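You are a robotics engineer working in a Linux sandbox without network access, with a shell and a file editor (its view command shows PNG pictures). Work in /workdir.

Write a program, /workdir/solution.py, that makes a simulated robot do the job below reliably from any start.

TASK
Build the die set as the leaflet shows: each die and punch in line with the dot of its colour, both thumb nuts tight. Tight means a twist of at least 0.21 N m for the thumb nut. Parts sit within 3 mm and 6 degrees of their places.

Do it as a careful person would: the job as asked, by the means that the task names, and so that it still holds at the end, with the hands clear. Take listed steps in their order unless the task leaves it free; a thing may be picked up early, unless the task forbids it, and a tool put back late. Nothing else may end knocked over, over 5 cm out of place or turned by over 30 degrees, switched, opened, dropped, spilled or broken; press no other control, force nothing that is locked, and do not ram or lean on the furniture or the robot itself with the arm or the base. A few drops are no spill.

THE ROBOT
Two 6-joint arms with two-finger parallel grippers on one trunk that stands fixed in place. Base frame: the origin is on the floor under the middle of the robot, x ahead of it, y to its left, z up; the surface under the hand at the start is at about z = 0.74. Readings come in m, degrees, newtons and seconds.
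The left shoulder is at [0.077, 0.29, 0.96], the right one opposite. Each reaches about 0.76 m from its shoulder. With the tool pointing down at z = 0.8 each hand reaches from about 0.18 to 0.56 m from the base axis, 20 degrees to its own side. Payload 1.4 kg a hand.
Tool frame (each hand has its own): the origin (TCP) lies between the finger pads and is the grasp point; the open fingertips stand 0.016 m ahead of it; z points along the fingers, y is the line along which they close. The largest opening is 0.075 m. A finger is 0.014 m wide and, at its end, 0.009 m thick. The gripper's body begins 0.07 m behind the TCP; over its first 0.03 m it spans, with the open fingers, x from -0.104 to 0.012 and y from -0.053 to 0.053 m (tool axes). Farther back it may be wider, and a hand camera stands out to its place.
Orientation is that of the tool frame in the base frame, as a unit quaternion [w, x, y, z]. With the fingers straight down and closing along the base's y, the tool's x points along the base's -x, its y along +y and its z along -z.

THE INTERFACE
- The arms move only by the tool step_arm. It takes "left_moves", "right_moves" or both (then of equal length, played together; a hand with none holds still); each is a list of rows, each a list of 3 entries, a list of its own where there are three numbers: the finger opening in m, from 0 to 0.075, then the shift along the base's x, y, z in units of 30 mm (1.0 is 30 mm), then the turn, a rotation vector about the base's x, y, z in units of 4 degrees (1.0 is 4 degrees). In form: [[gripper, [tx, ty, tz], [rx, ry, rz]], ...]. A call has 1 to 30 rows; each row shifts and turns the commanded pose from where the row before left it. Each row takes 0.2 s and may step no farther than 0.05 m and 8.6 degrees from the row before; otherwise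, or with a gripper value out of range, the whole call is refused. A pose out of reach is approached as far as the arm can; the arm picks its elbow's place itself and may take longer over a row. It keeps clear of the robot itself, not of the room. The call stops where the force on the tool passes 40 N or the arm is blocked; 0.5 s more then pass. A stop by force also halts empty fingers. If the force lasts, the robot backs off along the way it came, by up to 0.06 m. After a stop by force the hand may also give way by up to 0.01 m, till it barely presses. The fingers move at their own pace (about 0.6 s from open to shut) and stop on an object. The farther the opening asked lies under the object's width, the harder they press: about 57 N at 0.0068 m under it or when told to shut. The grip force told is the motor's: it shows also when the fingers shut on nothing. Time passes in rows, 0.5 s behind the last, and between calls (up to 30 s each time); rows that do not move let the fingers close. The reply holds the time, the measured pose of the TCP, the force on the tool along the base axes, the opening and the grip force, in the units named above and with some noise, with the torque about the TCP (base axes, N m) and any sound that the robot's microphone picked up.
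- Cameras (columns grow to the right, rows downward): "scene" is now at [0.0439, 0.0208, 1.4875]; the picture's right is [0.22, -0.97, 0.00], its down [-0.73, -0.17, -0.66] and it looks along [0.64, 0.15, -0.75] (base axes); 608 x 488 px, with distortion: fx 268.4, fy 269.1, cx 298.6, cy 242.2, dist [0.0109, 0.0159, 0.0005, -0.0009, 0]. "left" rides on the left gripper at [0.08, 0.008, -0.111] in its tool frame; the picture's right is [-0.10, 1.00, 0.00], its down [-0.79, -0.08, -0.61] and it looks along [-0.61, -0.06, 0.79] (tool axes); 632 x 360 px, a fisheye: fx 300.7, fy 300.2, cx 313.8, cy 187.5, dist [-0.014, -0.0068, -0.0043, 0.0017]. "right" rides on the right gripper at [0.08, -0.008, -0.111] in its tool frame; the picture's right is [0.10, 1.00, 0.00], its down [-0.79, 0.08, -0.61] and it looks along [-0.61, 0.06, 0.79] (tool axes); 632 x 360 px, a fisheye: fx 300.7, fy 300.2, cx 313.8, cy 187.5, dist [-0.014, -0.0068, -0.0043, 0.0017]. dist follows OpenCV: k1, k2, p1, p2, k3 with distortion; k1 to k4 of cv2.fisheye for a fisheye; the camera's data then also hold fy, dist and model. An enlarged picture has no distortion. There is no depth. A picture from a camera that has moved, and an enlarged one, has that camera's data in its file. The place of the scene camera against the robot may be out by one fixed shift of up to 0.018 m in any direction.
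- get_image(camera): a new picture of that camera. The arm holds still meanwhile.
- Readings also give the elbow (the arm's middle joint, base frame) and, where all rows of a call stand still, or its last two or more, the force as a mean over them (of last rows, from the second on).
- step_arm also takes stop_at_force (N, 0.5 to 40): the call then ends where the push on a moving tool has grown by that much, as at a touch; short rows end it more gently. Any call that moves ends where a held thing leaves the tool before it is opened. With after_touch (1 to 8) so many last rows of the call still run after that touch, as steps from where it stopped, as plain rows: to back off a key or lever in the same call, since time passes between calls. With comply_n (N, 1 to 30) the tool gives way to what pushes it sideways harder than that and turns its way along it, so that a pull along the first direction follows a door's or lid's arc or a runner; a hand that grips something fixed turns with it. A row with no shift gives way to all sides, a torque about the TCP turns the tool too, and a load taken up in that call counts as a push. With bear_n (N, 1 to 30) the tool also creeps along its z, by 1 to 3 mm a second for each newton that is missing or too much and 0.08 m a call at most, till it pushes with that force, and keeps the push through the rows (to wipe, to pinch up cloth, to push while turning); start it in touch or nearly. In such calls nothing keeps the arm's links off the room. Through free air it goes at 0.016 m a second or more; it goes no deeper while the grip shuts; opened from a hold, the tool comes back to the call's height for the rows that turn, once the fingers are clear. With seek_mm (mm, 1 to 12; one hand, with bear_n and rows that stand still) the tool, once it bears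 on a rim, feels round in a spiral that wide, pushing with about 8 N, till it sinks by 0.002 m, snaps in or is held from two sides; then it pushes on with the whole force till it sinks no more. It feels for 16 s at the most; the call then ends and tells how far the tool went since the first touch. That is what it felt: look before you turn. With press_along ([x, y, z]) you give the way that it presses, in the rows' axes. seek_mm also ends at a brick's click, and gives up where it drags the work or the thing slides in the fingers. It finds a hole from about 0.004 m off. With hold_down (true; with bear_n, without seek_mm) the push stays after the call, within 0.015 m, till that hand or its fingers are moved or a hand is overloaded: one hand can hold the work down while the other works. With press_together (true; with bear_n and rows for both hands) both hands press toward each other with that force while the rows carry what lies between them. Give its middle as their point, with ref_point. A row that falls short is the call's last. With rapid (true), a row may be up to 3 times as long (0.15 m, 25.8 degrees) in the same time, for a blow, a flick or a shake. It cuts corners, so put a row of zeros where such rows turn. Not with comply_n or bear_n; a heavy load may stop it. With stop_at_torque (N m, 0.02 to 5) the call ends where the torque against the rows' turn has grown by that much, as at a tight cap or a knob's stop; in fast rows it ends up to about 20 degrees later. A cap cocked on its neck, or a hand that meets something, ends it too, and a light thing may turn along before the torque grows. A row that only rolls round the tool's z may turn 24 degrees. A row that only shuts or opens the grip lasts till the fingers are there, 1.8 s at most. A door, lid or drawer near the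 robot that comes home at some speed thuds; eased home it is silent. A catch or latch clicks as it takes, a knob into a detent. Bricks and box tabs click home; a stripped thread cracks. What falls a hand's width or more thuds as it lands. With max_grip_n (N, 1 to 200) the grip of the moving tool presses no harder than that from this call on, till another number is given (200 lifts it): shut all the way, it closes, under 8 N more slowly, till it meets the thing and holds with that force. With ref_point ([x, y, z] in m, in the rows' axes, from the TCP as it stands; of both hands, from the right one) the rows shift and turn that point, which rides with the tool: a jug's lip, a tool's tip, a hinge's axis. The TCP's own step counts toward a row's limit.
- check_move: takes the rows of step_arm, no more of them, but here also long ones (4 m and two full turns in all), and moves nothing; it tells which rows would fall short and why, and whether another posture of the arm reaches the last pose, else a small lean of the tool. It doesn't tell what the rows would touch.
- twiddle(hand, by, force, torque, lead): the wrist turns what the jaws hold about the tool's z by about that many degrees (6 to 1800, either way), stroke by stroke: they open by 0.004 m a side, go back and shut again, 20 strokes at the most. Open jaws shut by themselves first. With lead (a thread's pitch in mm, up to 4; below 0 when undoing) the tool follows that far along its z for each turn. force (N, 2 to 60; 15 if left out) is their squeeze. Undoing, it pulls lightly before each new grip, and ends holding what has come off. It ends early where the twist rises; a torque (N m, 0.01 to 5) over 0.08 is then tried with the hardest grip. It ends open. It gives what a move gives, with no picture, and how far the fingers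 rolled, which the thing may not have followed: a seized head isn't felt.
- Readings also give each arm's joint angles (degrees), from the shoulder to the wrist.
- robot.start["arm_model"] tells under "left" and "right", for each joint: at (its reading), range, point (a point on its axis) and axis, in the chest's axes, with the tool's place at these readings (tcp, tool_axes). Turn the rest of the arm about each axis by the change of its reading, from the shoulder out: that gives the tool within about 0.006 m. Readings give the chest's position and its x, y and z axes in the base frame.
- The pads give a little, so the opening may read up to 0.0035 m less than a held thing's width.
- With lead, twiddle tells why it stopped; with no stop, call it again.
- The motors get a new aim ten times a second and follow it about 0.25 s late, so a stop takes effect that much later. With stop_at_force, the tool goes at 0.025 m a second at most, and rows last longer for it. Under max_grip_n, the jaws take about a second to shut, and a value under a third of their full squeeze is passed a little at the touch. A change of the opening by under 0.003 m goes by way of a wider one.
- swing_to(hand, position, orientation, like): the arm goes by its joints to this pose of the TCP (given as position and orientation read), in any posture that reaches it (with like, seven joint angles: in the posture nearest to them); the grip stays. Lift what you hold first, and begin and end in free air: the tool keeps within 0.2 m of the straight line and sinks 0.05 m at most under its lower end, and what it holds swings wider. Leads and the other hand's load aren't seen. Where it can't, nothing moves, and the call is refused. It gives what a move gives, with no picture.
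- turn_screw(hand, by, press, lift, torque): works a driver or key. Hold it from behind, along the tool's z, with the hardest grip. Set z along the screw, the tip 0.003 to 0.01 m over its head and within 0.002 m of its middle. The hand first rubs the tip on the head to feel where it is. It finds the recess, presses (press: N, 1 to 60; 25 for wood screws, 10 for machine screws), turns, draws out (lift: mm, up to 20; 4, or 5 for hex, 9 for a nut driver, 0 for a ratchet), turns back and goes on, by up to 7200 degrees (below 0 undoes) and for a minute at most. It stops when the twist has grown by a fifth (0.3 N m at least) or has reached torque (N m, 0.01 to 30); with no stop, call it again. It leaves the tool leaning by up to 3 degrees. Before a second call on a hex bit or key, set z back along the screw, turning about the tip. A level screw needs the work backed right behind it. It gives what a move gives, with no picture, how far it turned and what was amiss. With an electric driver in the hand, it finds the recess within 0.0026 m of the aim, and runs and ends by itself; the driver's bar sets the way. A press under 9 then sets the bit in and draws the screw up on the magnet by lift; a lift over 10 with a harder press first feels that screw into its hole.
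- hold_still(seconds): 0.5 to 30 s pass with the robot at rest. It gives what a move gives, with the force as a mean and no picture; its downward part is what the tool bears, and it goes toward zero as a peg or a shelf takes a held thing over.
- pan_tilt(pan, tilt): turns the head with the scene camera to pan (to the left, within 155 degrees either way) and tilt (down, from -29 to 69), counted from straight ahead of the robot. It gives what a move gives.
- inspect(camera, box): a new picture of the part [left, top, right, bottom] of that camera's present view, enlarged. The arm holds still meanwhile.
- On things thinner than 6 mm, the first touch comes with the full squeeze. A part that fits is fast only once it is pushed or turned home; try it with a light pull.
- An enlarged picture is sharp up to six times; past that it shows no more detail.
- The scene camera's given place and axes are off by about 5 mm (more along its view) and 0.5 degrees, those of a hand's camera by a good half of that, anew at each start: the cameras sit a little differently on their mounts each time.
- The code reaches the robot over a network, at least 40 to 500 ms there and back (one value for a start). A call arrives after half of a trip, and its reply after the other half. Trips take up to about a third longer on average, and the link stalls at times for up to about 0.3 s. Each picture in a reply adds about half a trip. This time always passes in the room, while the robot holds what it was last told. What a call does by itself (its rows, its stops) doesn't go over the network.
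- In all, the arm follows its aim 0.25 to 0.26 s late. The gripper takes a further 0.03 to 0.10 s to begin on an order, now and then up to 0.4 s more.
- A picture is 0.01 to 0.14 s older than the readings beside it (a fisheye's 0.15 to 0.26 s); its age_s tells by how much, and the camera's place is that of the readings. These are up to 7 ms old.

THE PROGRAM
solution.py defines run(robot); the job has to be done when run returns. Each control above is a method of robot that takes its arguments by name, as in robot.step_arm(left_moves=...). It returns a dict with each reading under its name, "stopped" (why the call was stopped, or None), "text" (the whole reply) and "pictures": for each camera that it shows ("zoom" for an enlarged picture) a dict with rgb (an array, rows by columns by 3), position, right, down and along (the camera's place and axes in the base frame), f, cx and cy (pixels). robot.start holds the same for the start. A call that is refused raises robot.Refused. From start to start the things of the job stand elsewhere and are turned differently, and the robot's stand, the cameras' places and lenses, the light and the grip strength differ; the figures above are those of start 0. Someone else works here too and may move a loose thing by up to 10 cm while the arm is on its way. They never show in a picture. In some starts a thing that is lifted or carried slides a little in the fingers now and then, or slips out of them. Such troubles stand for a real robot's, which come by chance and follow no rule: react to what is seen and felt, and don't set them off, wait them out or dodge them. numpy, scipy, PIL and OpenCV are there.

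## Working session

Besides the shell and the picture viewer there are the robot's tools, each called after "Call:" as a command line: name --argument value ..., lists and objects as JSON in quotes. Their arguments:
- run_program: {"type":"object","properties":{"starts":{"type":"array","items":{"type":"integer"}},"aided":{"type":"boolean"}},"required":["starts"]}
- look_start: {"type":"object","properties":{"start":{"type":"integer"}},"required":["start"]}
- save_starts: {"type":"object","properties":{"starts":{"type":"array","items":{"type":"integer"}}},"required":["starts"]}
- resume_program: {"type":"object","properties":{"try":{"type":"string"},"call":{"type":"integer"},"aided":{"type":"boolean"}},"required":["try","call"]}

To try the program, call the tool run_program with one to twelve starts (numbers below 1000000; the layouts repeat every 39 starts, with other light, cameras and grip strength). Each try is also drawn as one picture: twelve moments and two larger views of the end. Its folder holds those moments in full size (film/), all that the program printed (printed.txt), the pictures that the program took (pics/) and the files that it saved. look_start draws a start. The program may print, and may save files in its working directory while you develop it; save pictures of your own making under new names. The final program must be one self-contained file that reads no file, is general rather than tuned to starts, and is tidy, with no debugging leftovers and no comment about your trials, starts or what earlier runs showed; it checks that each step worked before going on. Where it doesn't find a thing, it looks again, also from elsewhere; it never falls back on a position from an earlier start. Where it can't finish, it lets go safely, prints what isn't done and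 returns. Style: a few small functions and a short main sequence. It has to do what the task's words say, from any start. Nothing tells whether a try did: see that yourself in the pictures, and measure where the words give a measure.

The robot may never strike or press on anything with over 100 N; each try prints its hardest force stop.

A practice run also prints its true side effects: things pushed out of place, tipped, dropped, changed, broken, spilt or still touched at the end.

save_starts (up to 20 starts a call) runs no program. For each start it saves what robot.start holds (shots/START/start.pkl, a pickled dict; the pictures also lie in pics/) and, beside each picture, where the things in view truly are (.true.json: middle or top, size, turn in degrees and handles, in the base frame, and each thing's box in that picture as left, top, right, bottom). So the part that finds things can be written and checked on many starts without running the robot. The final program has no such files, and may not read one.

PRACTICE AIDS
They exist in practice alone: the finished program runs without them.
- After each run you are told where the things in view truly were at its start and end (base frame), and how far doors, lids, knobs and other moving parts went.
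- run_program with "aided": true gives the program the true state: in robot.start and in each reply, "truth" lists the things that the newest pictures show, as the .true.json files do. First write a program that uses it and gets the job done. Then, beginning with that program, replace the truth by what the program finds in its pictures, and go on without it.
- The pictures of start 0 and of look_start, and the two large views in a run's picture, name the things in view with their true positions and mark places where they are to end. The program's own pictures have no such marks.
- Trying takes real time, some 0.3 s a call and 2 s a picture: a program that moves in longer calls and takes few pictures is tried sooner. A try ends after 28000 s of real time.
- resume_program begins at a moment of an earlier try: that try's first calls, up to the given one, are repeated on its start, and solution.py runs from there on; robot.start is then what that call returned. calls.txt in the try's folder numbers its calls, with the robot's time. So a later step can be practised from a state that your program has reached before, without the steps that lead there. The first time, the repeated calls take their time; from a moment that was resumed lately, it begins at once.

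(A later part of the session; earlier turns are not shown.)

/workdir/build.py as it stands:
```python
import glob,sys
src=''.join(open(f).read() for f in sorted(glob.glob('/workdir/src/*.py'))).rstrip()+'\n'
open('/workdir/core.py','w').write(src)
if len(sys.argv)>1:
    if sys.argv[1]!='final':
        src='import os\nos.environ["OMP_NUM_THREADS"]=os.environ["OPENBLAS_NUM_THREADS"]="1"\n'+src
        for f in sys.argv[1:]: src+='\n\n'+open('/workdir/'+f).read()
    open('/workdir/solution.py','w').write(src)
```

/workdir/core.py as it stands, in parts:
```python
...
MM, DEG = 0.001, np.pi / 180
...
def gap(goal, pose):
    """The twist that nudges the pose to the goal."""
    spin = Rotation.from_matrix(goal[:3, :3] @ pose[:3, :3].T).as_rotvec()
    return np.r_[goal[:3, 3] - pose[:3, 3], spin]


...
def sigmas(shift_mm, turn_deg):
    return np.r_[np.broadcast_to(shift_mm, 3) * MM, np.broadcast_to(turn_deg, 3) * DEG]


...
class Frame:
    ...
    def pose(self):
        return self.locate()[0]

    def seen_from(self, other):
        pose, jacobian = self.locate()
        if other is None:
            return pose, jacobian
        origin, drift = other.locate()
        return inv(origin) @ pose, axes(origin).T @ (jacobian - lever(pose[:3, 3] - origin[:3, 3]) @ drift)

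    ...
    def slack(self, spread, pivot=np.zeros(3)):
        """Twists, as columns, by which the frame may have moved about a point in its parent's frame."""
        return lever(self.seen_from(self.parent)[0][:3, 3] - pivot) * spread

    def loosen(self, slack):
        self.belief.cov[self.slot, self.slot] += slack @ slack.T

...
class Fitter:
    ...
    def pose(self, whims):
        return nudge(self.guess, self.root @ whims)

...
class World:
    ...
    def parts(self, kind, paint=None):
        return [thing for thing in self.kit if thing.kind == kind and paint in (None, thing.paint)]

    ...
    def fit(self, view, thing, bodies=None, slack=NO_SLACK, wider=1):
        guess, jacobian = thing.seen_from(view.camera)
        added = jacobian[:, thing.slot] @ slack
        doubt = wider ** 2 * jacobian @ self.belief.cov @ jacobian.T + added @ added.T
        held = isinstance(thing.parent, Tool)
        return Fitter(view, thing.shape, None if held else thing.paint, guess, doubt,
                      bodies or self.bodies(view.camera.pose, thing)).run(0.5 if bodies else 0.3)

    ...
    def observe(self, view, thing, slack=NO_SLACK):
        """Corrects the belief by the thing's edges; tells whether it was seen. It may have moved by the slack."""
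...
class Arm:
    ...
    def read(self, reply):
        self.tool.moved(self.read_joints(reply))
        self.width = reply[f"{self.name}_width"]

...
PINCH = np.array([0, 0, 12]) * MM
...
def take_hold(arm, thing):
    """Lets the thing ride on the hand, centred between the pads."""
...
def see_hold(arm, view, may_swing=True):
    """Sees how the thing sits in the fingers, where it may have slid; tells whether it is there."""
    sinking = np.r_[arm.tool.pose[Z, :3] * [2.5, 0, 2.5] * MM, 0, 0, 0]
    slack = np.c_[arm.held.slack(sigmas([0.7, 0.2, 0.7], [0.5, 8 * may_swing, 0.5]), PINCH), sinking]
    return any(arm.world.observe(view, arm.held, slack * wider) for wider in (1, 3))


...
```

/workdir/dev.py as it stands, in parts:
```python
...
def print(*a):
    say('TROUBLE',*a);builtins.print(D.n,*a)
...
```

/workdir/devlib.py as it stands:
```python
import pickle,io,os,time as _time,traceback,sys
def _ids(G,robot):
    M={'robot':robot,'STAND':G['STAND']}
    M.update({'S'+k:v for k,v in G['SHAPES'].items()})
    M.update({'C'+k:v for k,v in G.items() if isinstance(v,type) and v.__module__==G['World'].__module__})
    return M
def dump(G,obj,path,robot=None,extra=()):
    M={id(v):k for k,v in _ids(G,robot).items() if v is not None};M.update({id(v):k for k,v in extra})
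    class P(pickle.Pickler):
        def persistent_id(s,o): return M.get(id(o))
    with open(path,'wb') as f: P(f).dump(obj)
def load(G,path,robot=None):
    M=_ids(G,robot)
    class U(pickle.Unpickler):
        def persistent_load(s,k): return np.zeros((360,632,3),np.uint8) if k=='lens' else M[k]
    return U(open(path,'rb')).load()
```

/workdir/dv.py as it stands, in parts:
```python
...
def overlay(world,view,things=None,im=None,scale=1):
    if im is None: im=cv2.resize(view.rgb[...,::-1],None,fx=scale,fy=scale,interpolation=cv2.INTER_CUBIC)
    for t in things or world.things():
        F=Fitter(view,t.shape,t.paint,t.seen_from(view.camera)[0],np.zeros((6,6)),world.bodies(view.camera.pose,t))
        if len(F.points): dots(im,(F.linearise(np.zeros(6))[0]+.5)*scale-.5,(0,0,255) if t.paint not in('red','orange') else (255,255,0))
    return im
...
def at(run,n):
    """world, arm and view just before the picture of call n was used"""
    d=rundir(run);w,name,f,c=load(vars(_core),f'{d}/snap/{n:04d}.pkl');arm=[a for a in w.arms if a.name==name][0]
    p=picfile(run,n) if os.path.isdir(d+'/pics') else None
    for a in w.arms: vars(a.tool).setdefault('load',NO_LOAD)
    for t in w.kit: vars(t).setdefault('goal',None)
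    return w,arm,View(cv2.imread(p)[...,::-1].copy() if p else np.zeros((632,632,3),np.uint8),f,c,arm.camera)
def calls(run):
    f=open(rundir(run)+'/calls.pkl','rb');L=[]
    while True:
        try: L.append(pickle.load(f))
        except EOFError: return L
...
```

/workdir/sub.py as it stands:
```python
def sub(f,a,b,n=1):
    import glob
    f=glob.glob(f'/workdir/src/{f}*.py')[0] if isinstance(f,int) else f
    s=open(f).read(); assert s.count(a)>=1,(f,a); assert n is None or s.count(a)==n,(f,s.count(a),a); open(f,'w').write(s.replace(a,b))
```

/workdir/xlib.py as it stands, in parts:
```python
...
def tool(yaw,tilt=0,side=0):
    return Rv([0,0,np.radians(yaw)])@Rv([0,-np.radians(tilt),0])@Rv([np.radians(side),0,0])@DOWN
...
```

```bash
cd /workdir && cat src/60_arm.py src/85_nuts.py src/90_main.py
```

```text
# ---------------------------------------------------------------- moving an arm

PARKED = np.array([-85, -10, 110, 80, 90, 0]) * DEG
JOINT_LAG = np.array([0.25, 0.2, 0.2, 0.33, 0.38, 0.35]) * DEG
LAG_BY_LOAD = np.array([0, 0.056, 0.045, 0.1, 0.1, 0.1]) * DEG
JOINT_GIVE = 1 / np.array([80, 80, 80, 40, 10, 10])
BENDS = np.array([0.1, 0.15, 0.25, 0.5, 0.5, 0.8]) * DEG
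FULL_OPENING, RUNG = 75 * MM, 8 * MM
WRIST_BALLS = np.array([[0, 0, 0, 45], [-35, 0, 35, 38], [-76, -12, 74, 36], [-76, 12, 74, 36]]) * MM


@cache
def hand_cloud(opening):
    """Balls (x, y, z, radius) that stand for the gripper, with the opening in mm."""
    steps = [box((back, front), side * (opening / 2 + np.array([0, thickness])), zs)
             for back, front, thickness, *zs in FINGER_STEPS for side in (-1, 1)]
    solids, balls = steps + [PALM, SLIDE], []
    for solid, (spacing, radius) in zip(solids, 4 * [(4.5 * MM, 0)] + 8 * [(6.5 * MM, 0.5 * MM)]):
        points = solid.skin(spacing)
        depths = [(points @ other.planes[:, :3].T + other.planes[:, 3]).max(1) for other in solids]
        balls += [[*point, radius] for point in points[(np.array(depths) < 0.01 * MM).sum(0) == 1]]
    camera = [[88, y, -121, 17] for y in (-7, 7)] + [[x, 0, -123, 11] for x in range(0, 80, 13)]
    return np.vstack([balls, np.array(camera + [[-44, 0, z, 40] for z in (-115, -140, -170)]) * MM])


def clearances(points, radii, solids, reach=25 * MM):
    """For each set of balls and each solid near any of them, the distance between them, up to the reach."""
    rows, grown = [np.full(len(points), reach)], reach + radii
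    low, high = (points - grown[:, None]).min(1), (points + grown[:, None]).max(1)
    for solid, pose in solids:
        corners = carry(pose, solid.corners)
        least, most = corners.min(0), corners.max(0)
        sets = np.flatnonzero(((low < most) & (high > least)).all(1))
        if len(sets):
            near = np.ones((len(sets), len(radii)), bool)
            for axis in (X, Y, Z):
                near &= np.abs(points[sets, :, axis] - (least + most)[axis] / 2) < (most - least)[axis] / 2 + grown
            which, ball = np.nonzero(near)
            planes = solid.planes @ inv(pose)
            distances = (planes[:, :3] @ points[sets[which], ball].T + planes[:, 3:]).max(0) - radii[ball]
            rows.append(np.full(len(points), reach))
            np.minimum.at(rows[-1], sets[which], distances)
    return np.array(rows).T


class Arm:
    def __init__(self, robot, world, name):
        self.robot, self.world, self.name, self.side = robot, world, name, SIDES[name]
        self.aim, self.moves = self.read_pose(robot.start), 4
        self.tool = Tool(world.belief, self.side, self.read_joints(robot.start))
        self.lens = robot.start["pictures"][name]
        self.camera = Frame(world.belief, self.tool, inv(self.aim) @ camera_pose(self.lens), sigmas(3, 0.35))
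        self.opening = self.width = FULL_OPENING
        self.held = None

    def read_pose(self, reply):
        w, x, y, z = reply[f"{self.name}_orientation"]
        return make_pose(reply[f"{self.name}_position"], Rotation.from_quat([x, y, z, w]))

    def read_joints(self, reply):
        """The joint readings, made finer by the reading of the tool's pose."""
        q = np.delete(reply[f"{self.name}_joint angles"], 2) * DEG
        frames, weights = links(self.side, q), 0.03 * DEG / sigmas(0.05, 0.07)
        twists = joint_twists(self.side, frames) * weights[:, None]
        rest = gap(self.read_pose(reply), frames[-1]) * weights
        return q + np.linalg.solve(twists.T @ twists + np.eye(6), twists.T @ rest)

    def read(self, reply):
        self.tool.moved(self.read_joints(reply))
        self.width = reply[f"{self.name}_width"]

    def resume(self, reply):
        """Goes on from where a call that ends by itself has left the hand."""
        self.read(reply)
        self.aim, self.moves = self.read_pose(reply), 0

    def blinds(self):
        opening = round(self.width / MM)
        return [PALM, *finger(-1, opening), *finger(1, opening)]

    def rows_to(self, poses):
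        """Rows that lead the aim through the poses, in steps that the robot takes without rounding."""
        rows, grain = [], sigmas(0.1, 0.01)
        for pose in poses:
            step = gap(pose, self.aim)
            for left in range(int(max(norm(step[:3]) / (49 * MM), norm(step[3:]) / (8.4 * DEG))) + 1, 0, -1):
                step = (gap(pose, self.aim) / left / grain).round() * grain
                rows.append([float(self.opening), (step[:3] / 0.03).tolist(), (step[3:] / (4 * DEG)).tolist()])
                self.aim = nudge(self.aim, step)
        return rows

    def send(self, poses, **stops):
        """Leads the aim through the poses; tells whether it stopped at a twist that it was told to stop at."""
        rows = self.rows_to(poses)
        for first in range(0, len(rows), 30):
            reply = self.robot.step_arm(**{f"{self.name}_moves": rows[first:first + 30]}, **stops)
            if reply["stopped"]:
                self.resume(reply)
                if stops and ("torque" in reply["stopped"] or "twist" in reply["stopped"]):
                    return True
                raise Trouble(f"the {self.name} arm {reply['stopped']}")
            self.read(reply)
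        return False

    def lag(self, q):
        """How far friction lets each joint trail its aim."""
        return JOINT_LAG + LAG_BY_LOAD * np.abs(self.tool.torques(q))

    def droop(self, q):
        """How far the load draws each joint off its aim."""
        return JOINT_GIVE * load_torques(self.side, links(self.side, q), *self.tool.load)

    def follow(self, path, stride, free=True, again=True, **stops):
        """Leads the joints along the path, allowing for lag and droop; free moves show where the aim truly is."""
        start, runs = self.tool.q, path - path[np.maximum(np.arange(len(path)) - 3, 0)]
        leads = self.lag(path[-1]) * np.sign(runs) * (np.abs(runs) > 0.05 * DEG)
        aims = path + leads - [self.droop(q) for q in path]
        aims[0], lead = joints_for(self.side, self.aim), leads[-1]
        aims = np.clip(aims, *(JOINT_RANGE + [0.3 * DEG, -0.3 * DEG]).T)
        poses = links(self.side, spaced(self.side, aims, stride))[-1]
        stopped = self.send([*poses[1:], poses[-1]], **stops)
        if free:
            wanted, reached = links(self.side, np.array([path[-1], self.tool.q]))[-1]
            excess = norm(gap(wanted, reached)[:3]) - (14 + 2 * self.tool.load[0] if self.moves > 1 else 25) * MM
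            if excess > 0:
                self.send([reached])
                if again and excess < 15 * MM:
                    return self.follow(np.array([self.tool.q, path[-1]]), 10 * MM, again=False)
                raise Trouble(f"the {self.name} arm is held up")
            strain, lag = aims[-1] + self.droop(path[-1]) - self.tool.q, self.lag(self.tool.q)
            slid = (np.abs(self.tool.q - start) > 0.4 * DEG) & (lead != 0)
            surplus = strain - np.where(slid, lead, np.clip(strain, -lag, lag))
            self.aim = links(self.side, aims[-1] - surplus / min(self.moves + 1, 5))[-1]
            self.moves += slid.sum() > 2
        return stopped

    def sweep(self, poses, stride, free=True, **stops):
        """Moves the tool along a curve, given by poses that lie close together."""
        ways = np.sign(np.gradient(self.tool.rough_joints(poses), axis=0))
        return self.follow(np.array(list(map(self.tool.exact_joints, poses, ways))), stride, free, **stops)

    def joints_to(self, pose):
        rough = self.tool.exact_joints(pose, self.tool.way)
        return self.tool.exact_joints(pose, np.clip(self.tool.way + (rough - self.tool.q) / (0.25 * DEG), -1, 1))

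    def slide(self, pose, stride=15 * MM, free=True):
        """Moves the tool along a straight line to the pose."""
        here, end = self.tool.pose, self.joints_to(pose)
        twist = gap(pose, here)
        shares = np.linspace(0, 1, int(norm(twist[:3]) / (8 * MM)) + 2)
        path = self.tool.rough_joints(np.array([nudge(here, twist * share) for share in shares]))
        path += np.outer(1 - shares, self.tool.q - path[0]) + np.outer(shares, end - path[-1])
        self.follow(path, stride, free)

    def miss(self, pose, point):
        """How far a point of the tool is from where the pose would have it."""
        return (carry(pose, point[None]) - carry(self.tool.pose, point[None]))[0]

    def settle(self, pose, across, up=1.5 * MM, point=np.zeros(3), tries=5):
        """Brings the tool to the pose, within the given distances across and up."""
        for _ in range(tries):
            miss = self.miss(pose, point)
            if norm(miss[:2]) < across and abs(miss[Z]) < up and norm(gap(pose, self.tool.pose)[3:]) < 1.2 * DEG:
                return True
            self.slide(pose)
        return False

    def rise(self, height, stride=15 * MM):
        self.slide(up(height, self.tool.pose), stride)

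    def stir(self, radius):
        """Leads the aim twice round a small level circle."""
        angles = np.arange(12) * 60 * DEG
        self.send([*shift(radius * np.cos(angles), radius * np.sin(angles)) @ self.aim, self.aim])

    def grip(self, opening):
        self.opening = opening
        self.send([self.aim])

    def gaps(self, tools, balls, solids):
        """The distances of the solids from the wrist and from these balls of the tool, at each of its poses."""
        wrists = links(self.side, joints_for(self.side, tools))[3]
        points = [carry(poses.astype(np.float32), cloud[:, :3].astype(np.float32))
                  for poses, cloud in ((tools, balls), (wrists, WRIST_BALLS))]
        return clearances(np.concatenate(points, 1), np.r_[balls[:, 3], WRIST_BALLS[:, 3]], solids)

    def room(self, path, solids):
        """The least distance of the arm and its load from the solids, at each of these joint readings."""
        tools = links(self.side, path + self.world.belief.mean[self.tool.offset])[-1]
        balls = hand_cloud(round((self.width if self.held else self.opening) / MM))
        if self.held:
            load = carry(self.held.seen_from(self.tool)[0], self.held.shape.skin)
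            balls = np.vstack([balls, np.c_[load, np.zeros(len(load))]])
        return self.gaps(self.tool.locate(path[-1], np.zeros(6))[0] @ inv(tools[-1]) @ tools, balls, solids).min(1)

    def ladder(self, q, solids):
        """A way up from these joint readings: straight if that is clear, else bending back to where there is room."""
        frames, (ups, backs) = links(self.side, q), np.mgrid[:21, :21] * RUNG
        poses = shift(-backs * frames[0][X, X], -backs * frames[0][Y, X], ups) @ frames[-1]
        least, most = np.minimum(JOINT_RANGE[:, 0] + 6 * DEG, q), np.maximum(JOINT_RANGE[:, 1] - 3 * DEG, q)
        cells = np.clip(joints_for(self.side, poses, least[2]), least, most)
        room = self.room(cells[:, 0], solids)
        if (room > min(room[0] - 1 * MM, 15 * MM)).all():
            return cells[:, 0]
        room = self.room(cells.reshape(-1, 6), solids).reshape(ups.shape)
        tolls = 1 + (12 * MM / np.maximum(room - min(room[0, 0], 0) + 1 * MM, 0.05 * MM)) ** 2
        ways = {(0, 0): (0, [(0, 0)])}
        for i, j in list(np.ndindex(ups.shape))[1:]:
            cost, way = min(ways[cell] for cell in ((i - 1, j), (i, j - 1), (i - 1, j - 1)) if cell in ways)
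            ways[i, j] = cost + tolls[i, j], way + [(i, j)]
        return np.array([cells[cell] for cell in min(ways[len(ups) - 1, j] for j in range(len(ups)))[1]])

    def squeeze(self, path, solids):
        """The room that is wanted along the path, which is less near its ends, and the room that there is."""
        places, room = links(self.side, path)[-1][:, :3, 3], self.room(path, solids)
        from_ends = norm(places[:, None, :2] - places[[0, -1], :2], axis=2)
        return np.minimum((room[[0, -1]] - 3 * MM + 0.4 * from_ends).min(1), 22 * MM), room

    def eased(self, path, solids):
        """The path, bent at random where it is narrowest while that helps, and the room along it."""
        (wanted, room), rng = self.squeeze(path, solids), np.random.default_rng(0)
        rows, wanted = np.arange(len(path)), np.minimum(wanted + 2 * MM, 8 * MM)
        for _ in range(500):
            lacks = shortfall(wanted, room)
            if lacks.max() < 0.3:
                break
            middle = rng.choice(rows, p=lacks / lacks.sum())
            knots = np.clip(middle + rng.integers(2, 9, 3) * [-1, 0, 1], 0, rows[-1])
            bump = np.interp(rows, knots, [0, np.diff(knots).min(), 0], 0, 0)
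            bent, moved, its_room = path + np.outer(bump, rng.normal(size=6) * BENDS), bump > 0, room.copy()
            if moved.any() and (np.abs(bent - JOINT_RANGE.mean(1)) < np.ptp(JOINT_RANGE, axis=1) / 2)[moved].all():
                its_room[moved] = self.room(bent[moved], solids)
                if shortfall(wanted, its_room).sum() + kinks(bent) < lacks.sum() + kinks(path):
                    path, room = bent, its_room
        return path, room

    def thread(self, path, solids):
        """Follows the path, slowly where it is narrow."""
        path, room = self.eased(path, solids)
        if room.min() < min(room[0] - 1 * MM, room[-1] - 1 * MM, 1.5 * MM):
            raise Trouble(f"there is no clear way for the {self.name} arm")
        to_go = np.linspace(4 * MM * len(path), 0, len(path))
        strides = np.minimum(4 * MM + 1.6 * minimum_filter1d(room, 3), 8 * MM + to_go)
        self.follow(path, np.clip(strides, 7 * MM, (32 if self.held else 42) * MM))

    def travel(self, goal):
        """Goes by the joints to these readings on the lowest way that is clear."""
        solids, best = self.world.solids(self.held), (np.inf, None)
        ascent, descent = (drawn_in(self.ladder(q, solids)) for q in (self.tool.q, goal))
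        for out, back in sorted(product(range(0, len(ascent), 5), range(0, len(descent), 5)), key=sum):
            if best[0] > 0.02 * (out + back):
                path = spaced(self.side, np.vstack([ascent[:out + 1], descent[back::-1]]), 10 * MM)
                cost = shortfall(*self.squeeze(path, solids)).max() + 0.02 * (out + back)
                best = min(best, (cost, path), key=lambda way: way[0])
        self.thread(best[1], solids)

    def way_out(self, q, solids):
        """The rungs up from these joint readings to where there is room."""
        rungs = self.ladder(q, solids)
        return rungs[:1 + np.argmax(np.minimum(self.room(rungs, solids), 15 * MM))]

    def retreat(self):
        solids = self.world.solids(self.held)
        rungs = self.way_out(self.tool.q, solids)
        if len(rungs) > 1:
            self.thread(rungs, solids)

    def is_parked(self):
        return np.abs(self.tool.q - PARKED).max() < 3 * DEG

    def park(self):
        if not self.is_parked():
            self.travel(PARKED)

    def view(self, points, least=190):
        """An enlarged picture round these points of the base frame, out of the middle of the camera's view."""
        rays = carry(inv(self.camera.pose), points)
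        aside = norm(rays[:, :2], axis=1, keepdims=True) + 1e-9
        pixels = [self.lens["cx"], self.lens["cy"]] + self.lens["f"] * np.arctan2(aside, rays[:, 2:]) * rays[:, :2] / aside
        size = np.array(self.lens["rgb"].shape[1::-1]) - 1
        low, high = (size - size.min()) / 2, (size + size.min()) / 2
        pixels = np.clip(pixels, low, high)
        half = np.clip(np.ptp(pixels, axis=0).max() + 30, least, size.min()) / 2
        middle = np.clip((pixels.min(0) + pixels.max(0)) / 2, low + half, high - half)
        area = np.r_[middle - half, middle + half].round().astype(int).tolist()
        return as_view(self.robot.inspect(camera=self.name, box=area)["pictures"]["zoom"], self.camera)

    def see_fingers(self):
        """Learns from the open fingers' outline how the camera sits on the hand."""
        view = self.view(carry(self.tool.pose, box((0, 1), (-45, 45), (-10, 20)).corners))
        guess, jacobian = self.tool.seen_from(self.camera)
        fit = Fitter(view, FINGER_OUTLINES, None, guess, self.tool.doubt(self.camera), []).run()
        if fit.score > SURE_FIT:
            self.world.belief.learn(jacobian, fit.information, fit.pull)
        return fit.score > SURE_FIT


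def shortfall(wanted, room):
    """How badly the room falls short of what is wanted."""
    lack = np.maximum(wanted - room, 0)
    return lack / np.maximum(room - np.minimum(wanted, 0) + 3 * MM, 1 * MM)


def kinks(path):
    return 0.004 * np.sum((np.diff(path, 2, axis=0) / BENDS) ** 2)


def drawn_in(path):
    """The joint path, carried on till the arm is folded as when it is parked."""
    return np.vstack([path[:-1], np.linspace(path[-1], np.r_[path[-1, 0], PARKED[1:4], path[-1, 4:]], 11)])


def spaced(side, path, stride):
    """The joint path in even rows, none of which takes the tool farther than the stride or turns it much."""
    shares = np.linspace(0, len(path) - 1, 8 * len(path) + 17)
    fine = np.array([np.interp(shares, np.arange(len(path)), column) for column in path.T]).T
    poses = links(side, fine)[-1]
    shifts = norm(np.diff(poses[:, :3, 3], axis=0), axis=1)
    turns = norm(np.diff(poses[:, :3, :3], axis=0), axis=(1, 2)) / np.sqrt(2)
    strides = np.interp(shares[1:], np.arange(len(path)), np.broadcast_to(stride, len(path)))
    turns = np.maximum(turns, 0.85 * np.abs(np.diff(fine, axis=0)).max(1))
    rows = np.r_[0, np.cumsum(np.maximum(shifts / strides, turns / np.minimum(7.5 * DEG, strides / 0.11)) + 1e-9)]
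    marks = np.linspace(0, rows[-1], int(rows[-1]) + 2)
    return np.array([np.interp(marks, rows, column) for column in fine.T]).T



# ---------------------------------------------------------------- tightening the nuts

NUT_SEAT, NUT_OPEN, NUT_PINCH = 112 * MM, 40 * MM, 26 * MM
SNUG, TIGHT = 0.15, 0.3  # N m
CLOCKWISE = turn(Z, np.arange(360, -361, -5) * DEG)


def over_seat(nut):
    return nut.seen_from(nut.goal.frame)[0][Z, 3] - NUT_SEAT


def on_stud(nut):
    """The stud's frame at the height of the nut's foot."""
    return nut.goal.frame.pose @ shift(nut.goal.pose[X, 3], 0, NUT_SEAT + over_seat(nut))


def strokes(arm, nut):
    """For each tilt of the hand, the longest stroke round the nut: its worth, the arm and the tool poses."""
    solids, seat = arm.world.solids(nut), up(-over_seat(nut), on_stud(nut))
    for tilt in np.array([0, -10, 10, 20, 30]) * DEG:
        holds = CLOCKWISE @ up(TIP_HEIGHT["nut"] * MM, tilted(tilt))
        clear = pose_costs(arm, seat @ holds, HOVER, NUT_OPEN, solids, 4 * MM) < 9
        stretches = np.split(np.arange(len(holds)), np.flatnonzero(np.diff(clear)) + 1)
        stroke = max(stretches, key=lambda stretch: clear[stretch].sum())[2:-2]
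        if len(stroke) > 9 and clear[stroke].all():
            yield len(stroke) - abs(tilt) / DEG / 2, arm, holds[stroke]


def nut_gap(arm, nut):
    """Sees how high the nut is over its seat."""
    nut.loosen(np.diag(sigmas([0.1, 0.1, 1], 0.2)))
    if not look(arm, nut):
        raise Trouble(f"the {nut} is not seen on its stud")
    return over_seat(nut)


def turn_nut(arm, nut, holds, pinch, stride, twist):
    """One stroke there and back; tells whether it ended because the twist grew by that much."""
    tools = on_stud(nut) @ holds
    arm.settle(tools[0], 1 * MM, 1 * MM, tries=3)
    arm.grip(pinch)
    if not grips(arm, nut):
        raise Trouble(f"the grip on the {nut} failed")
    stopped = arm.sweep(up(-1.5 * MM, tools), stride, free=False, stop_at_torque=twist)
    reached = norm(arm.tool.rough_joints(tools) - arm.tool.q, axis=1).argmin()
    arm.grip(NUT_OPEN)
    arm.sweep(tools[max(reached, 1)::-1], 15 * MM)
    return stopped


def reach_nut(world, nut):
    """Brings the hand that has the best stroke round the nut; returns the arm and that stroke."""
    options = [stroke for arm in world.arms for stroke in strokes(arm, nut)]
    if not options:
        raise Trouble(f"there is no room to turn the {nut}")
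    _, arm, holds = max(options, key=lambda stroke: stroke[0])
    take_turn(arm)
    arm.opening = NUT_OPEN
    approach(arm, lambda: up(HOVER, on_stud(nut) @ holds[0]), nut)
    nut_gap(arm, nut)
    for height in (HOVER, 12 * MM):
        arm.settle(up(height, on_stud(nut) @ holds[0]), 2 * MM, 3 * MM)
    arm.slide(on_stud(nut) @ holds[0])
    return arm, holds


def screw_down(world, nut, to_the_end):
    """Runs the nut down with a light pinch, to just over its seat or till it resists a slow turn with the hardest grip."""
    arm, holds = reach_nut(world, nut)
    for _ in range(1000 // len(holds)):
        if nut_gap(arm, nut) < 1.5 * MM and not to_the_end:
            break
        if turn_nut(arm, nut, holds, NUT_PINCH, 15 * MM, SNUG) and nut_gap(arm, nut) < 3 * MM:
            if not to_the_end or turn_nut(arm, nut, holds[:10], 0.0, 3 * MM, TIGHT):
                break
    else:
        raise Trouble(f"the {nut} does not go down")
    arm.rise(HOVER)
    nut.tight = to_the_end


def tighten(robot, world, nut, to_the_end=True):
    for _ in range(4):
        with survived():
            return screw_down(world, nut, to_the_end)
        install(robot, world, nut, nut.goal, in_order=False)
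    raise Trouble(f"the {nut} is not tight")


# ---------------------------------------------------------------- the job

def assemble(robot, world, dots):
    for thing, goal in steps(world, dots):
        install(robot, world, thing, goal)
    first, second = world.parts("nut")
    tighten(robot, world, first, to_the_end=False)  # one nut alone would rock the top plate over the punches' heads
    tighten(robot, world, second)
    tighten(robot, world, first)


def stand_clear(world):
    """Sets down what a hand still holds, and takes both hands away from the work."""
    for arm in world.arms:
        for action in (free_hand, Arm.park):
            try:
                action(arm)
            except (Trouble, arm.robot.Refused) as trouble:
                print(trouble)


def run(robot):
    world = World()
    world.arms = [Arm(robot, world, name) for name in SIDES]
    try:
        dots = survey(robot, world)
        for arm in world.arms[::-1]:
            get_bearings(arm)
        assemble(robot, world, dots)
    except (Trouble, robot.Refused) as trouble:
        print(f"Stopped: {trouble}.")
    stand_clear(world)
    undone = ([f"fitting the {thing}" for thing in world.kit[2:] if not thing.fitted]
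              + [f"tightening the {nut}" for nut in world.parts("nut") if not nut.tight])
    print("Not done: " + ", ".join(undone) + "." if undone else "The die set is built, and both nuts are tight.")
```

```bash
cd /workdir && cat > t_tmp.py <<'E'
from dv import *
np.set_printoptions(precision=1)
w,arm,v=at('032_start16',453);t=w.parts('punch plate')[0];w.observe(v,t);C={c[0]:c for c in calls('032_start16')}
for c in range(449,460):
    tr=[(x['centre'],x['yaw'],x['tilt']) for x in C[c][3].get('truth',[]) if 'punch plate' in x['name']]
    print(c,C[c][1],tr,C[c][3].get('left_position'),C[c][3].get('left_width'))
print(t.pose[:3,3]*1000,np.degrees(np.arctan2(t.pose[1,0],t.pose[0,0])))
for n in range(454,458): arm.read(C[n][3])
print((inv(t.pose)@arm.tool.pose)*[1,1,1,1000])
take_hold(arm,t);print(t.pose[:3,3]*1000,np.degrees(np.arctan2(t.pose[1,0],t.pose[0,0])))
E
python t_tmp.py
```

```text
449 step_arm [([0.638, 0.577, 0.757], -89.0, 0)] [0.6313, 0.5628, 0.7807] 0.0712
450 inspect [([0.638, 0.577, 0.757], -89.0, 0)] None None
451 step_arm [([0.638, 0.577, 0.757], -89.0, 0)] [0.6347, 0.5609, 0.7798] 0.0712
452 step_arm [([0.638, 0.577, 0.757], -89.0, 0)] [0.6346, 0.5596, 0.769] 0.0712
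453 inspect [([0.638, 0.577, 0.757], -89.0, 0)] None None
454 step_arm [([0.638, 0.577, 0.757], -89.0, 0)] [0.6321, 0.5625, 0.7679] 0.0712
455 step_arm [([0.638, 0.577, 0.757], -89.0, 0)] [0.6347, 0.5655, 0.7733] 0.0712
456 step_arm [([0.638, 0.577, 0.757], -89.0, 0)] [0.6325, 0.5656, 0.7695] 0.0712
457 step_arm [([0.648, 0.589, 0.757], -123.0, 0)] [0.6353, 0.567, 0.7718] 0.0416
458 step_arm [([0.639, 0.586, 0.78], -123.0, 3)] [0.6281, 0.5646, 0.7993] 0.0416
459 inspect [([0.639, 0.586, 0.78], -123.0, 3)] None None
[638.2 571.5 751. ] 91.26122091283187
[[  -0.6    0.5    0.6   -5.1]
 [   0.4    0.8   -0.4    0.9]
 [  -0.8   -0.    -0.7   20. ]
 [   0.     0.     0.  1000. ]]
[640.1 571.4 749.3] 58.20912766950849
```

```bash
cd /workdir && python - <<'E'
from sub import sub
sub(80,'''    slide, pitch = 0.5 + skew / 6, 2 + skew / 6
    thing.loosen(thing.slack(sigmas([slide, 2.5, slide], [2.5 + roll, pitch, 2.5]), PINCH))
''','''    lengthwise = np.r_[thing.local[:3, X] * skew / 3 * MM, 0, 0, 0]
    thing.loosen(np.c_[thing.slack(sigmas([0.5, 2.5, 0.5], [2.5 + roll, 2 + skew / 12, 2.5]), PINCH), lengthwise])
''')
sub(40,'''        score = held.mean() - 0.004''','''        _, cells, crowds = np.unique((targets / 3).astype(int) @ [1, 10000], return_inverse=True, return_counts=True)
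        score = np.average(held, weights=1 / crowds[cells]) - 0.004''')
E
python build.py && cat > t_tmp.py <<'E'
from dv import *
np.set_printoptions(precision=1)
w,arm,v=at('032_start16',453);t=w.parts('punch plate')[0];w.observe(v,t);C={c[0]:c for c in calls('032_start16')}
for n in range(454,458): arm.read(C[n][3])
take_hold(arm,t);arm.read(C[458][3]);v2=at('032_start16',459)[2];v2.camera=arm.camera;p=t.seen_from(arm.tool)[0];print(w.fit(v2,t).score);print(see_hold(arm,v2),gap(t.seen_from(arm.tool)[0],p)/sigmas(1,1),w.fit(v2,t).score,t.pose[:3,3]*1000)
cv2.imwrite('tmp/a.png',overlay(w,v2)[::-1,::-1])
E
python t_tmp.py; grep -n "score" src/40_vision.py | head
```

```text
0.792958140532485
True [-9.2 -0.1 11.7  0.3  0.1  1.2] 0.8458867469488662 [639.9 581.4 774.8]
17:Fit = namedtuple("Fit", "score pose information pull")
196:        score = np.average(held, weights=1 / crowds[cells]) - 0.004 * whims @ whims - 0.02 * np.mean(unknowns[6:] ** 2)
197:        return Fit(score * min(1.0, self.paint_share(pose) / paint_wanted), pose, information, pull)
232:        """The best fit; it scores less where a smaller share than is wanted shows the paint."""
244:        return max(fits, key=lambda fit: fit.score)
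```

View /workdir/tmp/a.png

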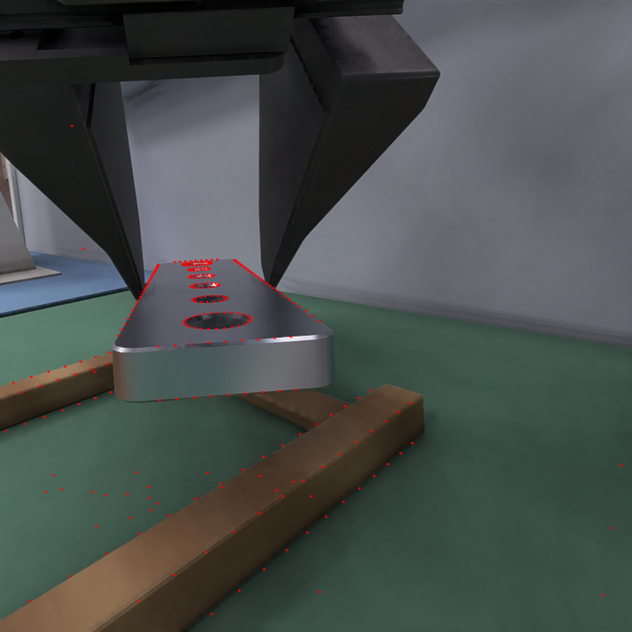

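```bash
cd /workdir && cat t_survey.py | head -30; cat fk.sh; (timeout 500 python t_survey.py 2>&1 | tail -15 | cut -c1-220) & (timeout 560 bash fk.sh 16 2>&1 | tail -12 | cut -c1-200); wait
```

```text
from dv import *
for run in sys.argv[1:] or sorted(glob.glob('runs/008_*'))+sorted(glob.glob('runs/031_*')):
    t0=time.time();w,v=survey_log(run)[:2] if '008' in run else resurvey(run[5:]);T=shot_truth(int(run.split('start')[1]));out=[]
    for t in w.kit: w.search(v,t)
    w.find_rack(v);e=w.rack.pose[:2,3]-w.kit[3].pose[:2,3];out=[f'{w.fit(v,w.rack).score:.2f} {norm(e)*1000:.0f}']
    for t in w.kit:
        f=t.found;c=carry(t.pose,np.array([[0,0,t.shape.height/2]]))[0]
        M=[np.array(a['centre'])-c for a in T if a['name']==str(t) or t.kind=='base' and 'base' in a['name']]
        e=min(M,key=norm) if M else None
        if not f or (M and (norm(e)>.03 or abs(e[2])>.004)) or lean(t.pose)>.1: out.append(f"{t.paint[:3]}{t.kind[:3]} {f}"+(f'({norm(e)*1000:.0f},{e[2]*1000:.0f})' if M else '')+('' if lean(t.pose)<.05 else f' L{lean(t.pose)/DEG:.0f}'))
    print(run[5:],w.rack.found,''.join(c[0] for c in w.read_dots(v)),f'{time.time()-t0:.1f}s',' '.join(out))
cd /workdir; python build.py; for s in ${@:-$(ls -d runs/008_start* | sed 's/.*start//' | sort -n)}; do echo $s; done | xargs -P2 -I{} sh -c 'python fake.py {} 2>&1 | tail -12 | uniq | cut -c1-150; grep -h leeway tmp/fake{}/dev.log | awk "{printf \"%s:%s/%s \",\$1,\$4,\$6} END{print \"\"}"'
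16 calls 567 sim 885s cpu 126s picks 20

008_start16 True gryb 14.8s 0.94 7
008_start18 True gryb 15.4s 0.88 0
008_start2 True gryb 25.4s 0.97 1
008_start3 True gryb 11.8s 0.94 4 oratop True(12,5) L17
008_start5 True gryb 10.4s 0.89 1
008_start7 True gryb 12.8s 0.93 4 oratop True(5,-2) L24
008_start9 True gryb 11.0s 0.94 5
Traceback (most recent call last):
  File "/workdir/t_survey.py", line 3, in <module>
    t0=time.time();w,v=survey_log(run)[:2] if '008' in run else resurvey(run[5:]);T=shot_truth(int(run.split('start')[1]));out=[]
                                                                ~~~~~~~~^^^^^^^^^
  File "/workdir/dv.py", line 94, in resurvey
    P=list(map(pic,scene_surveys(run)[:5]));w=World();w.head.put(None,camera_pose(P[0]),sigmas(10,.5));w.set_bench(as_view(P[0],w.head))
                                                                                  ~^^^
IndexError: list index out of range
```

```bash
cd /workdir && python build.py dev.py x7.py && cat x7.py | head -20 && rm -f resume.txt && df -h /workdir | tail -1
```

```text
@guarded
def run(robot):
    job(robot)
/dev/vda        252G  4.1G   78G   6% /
```

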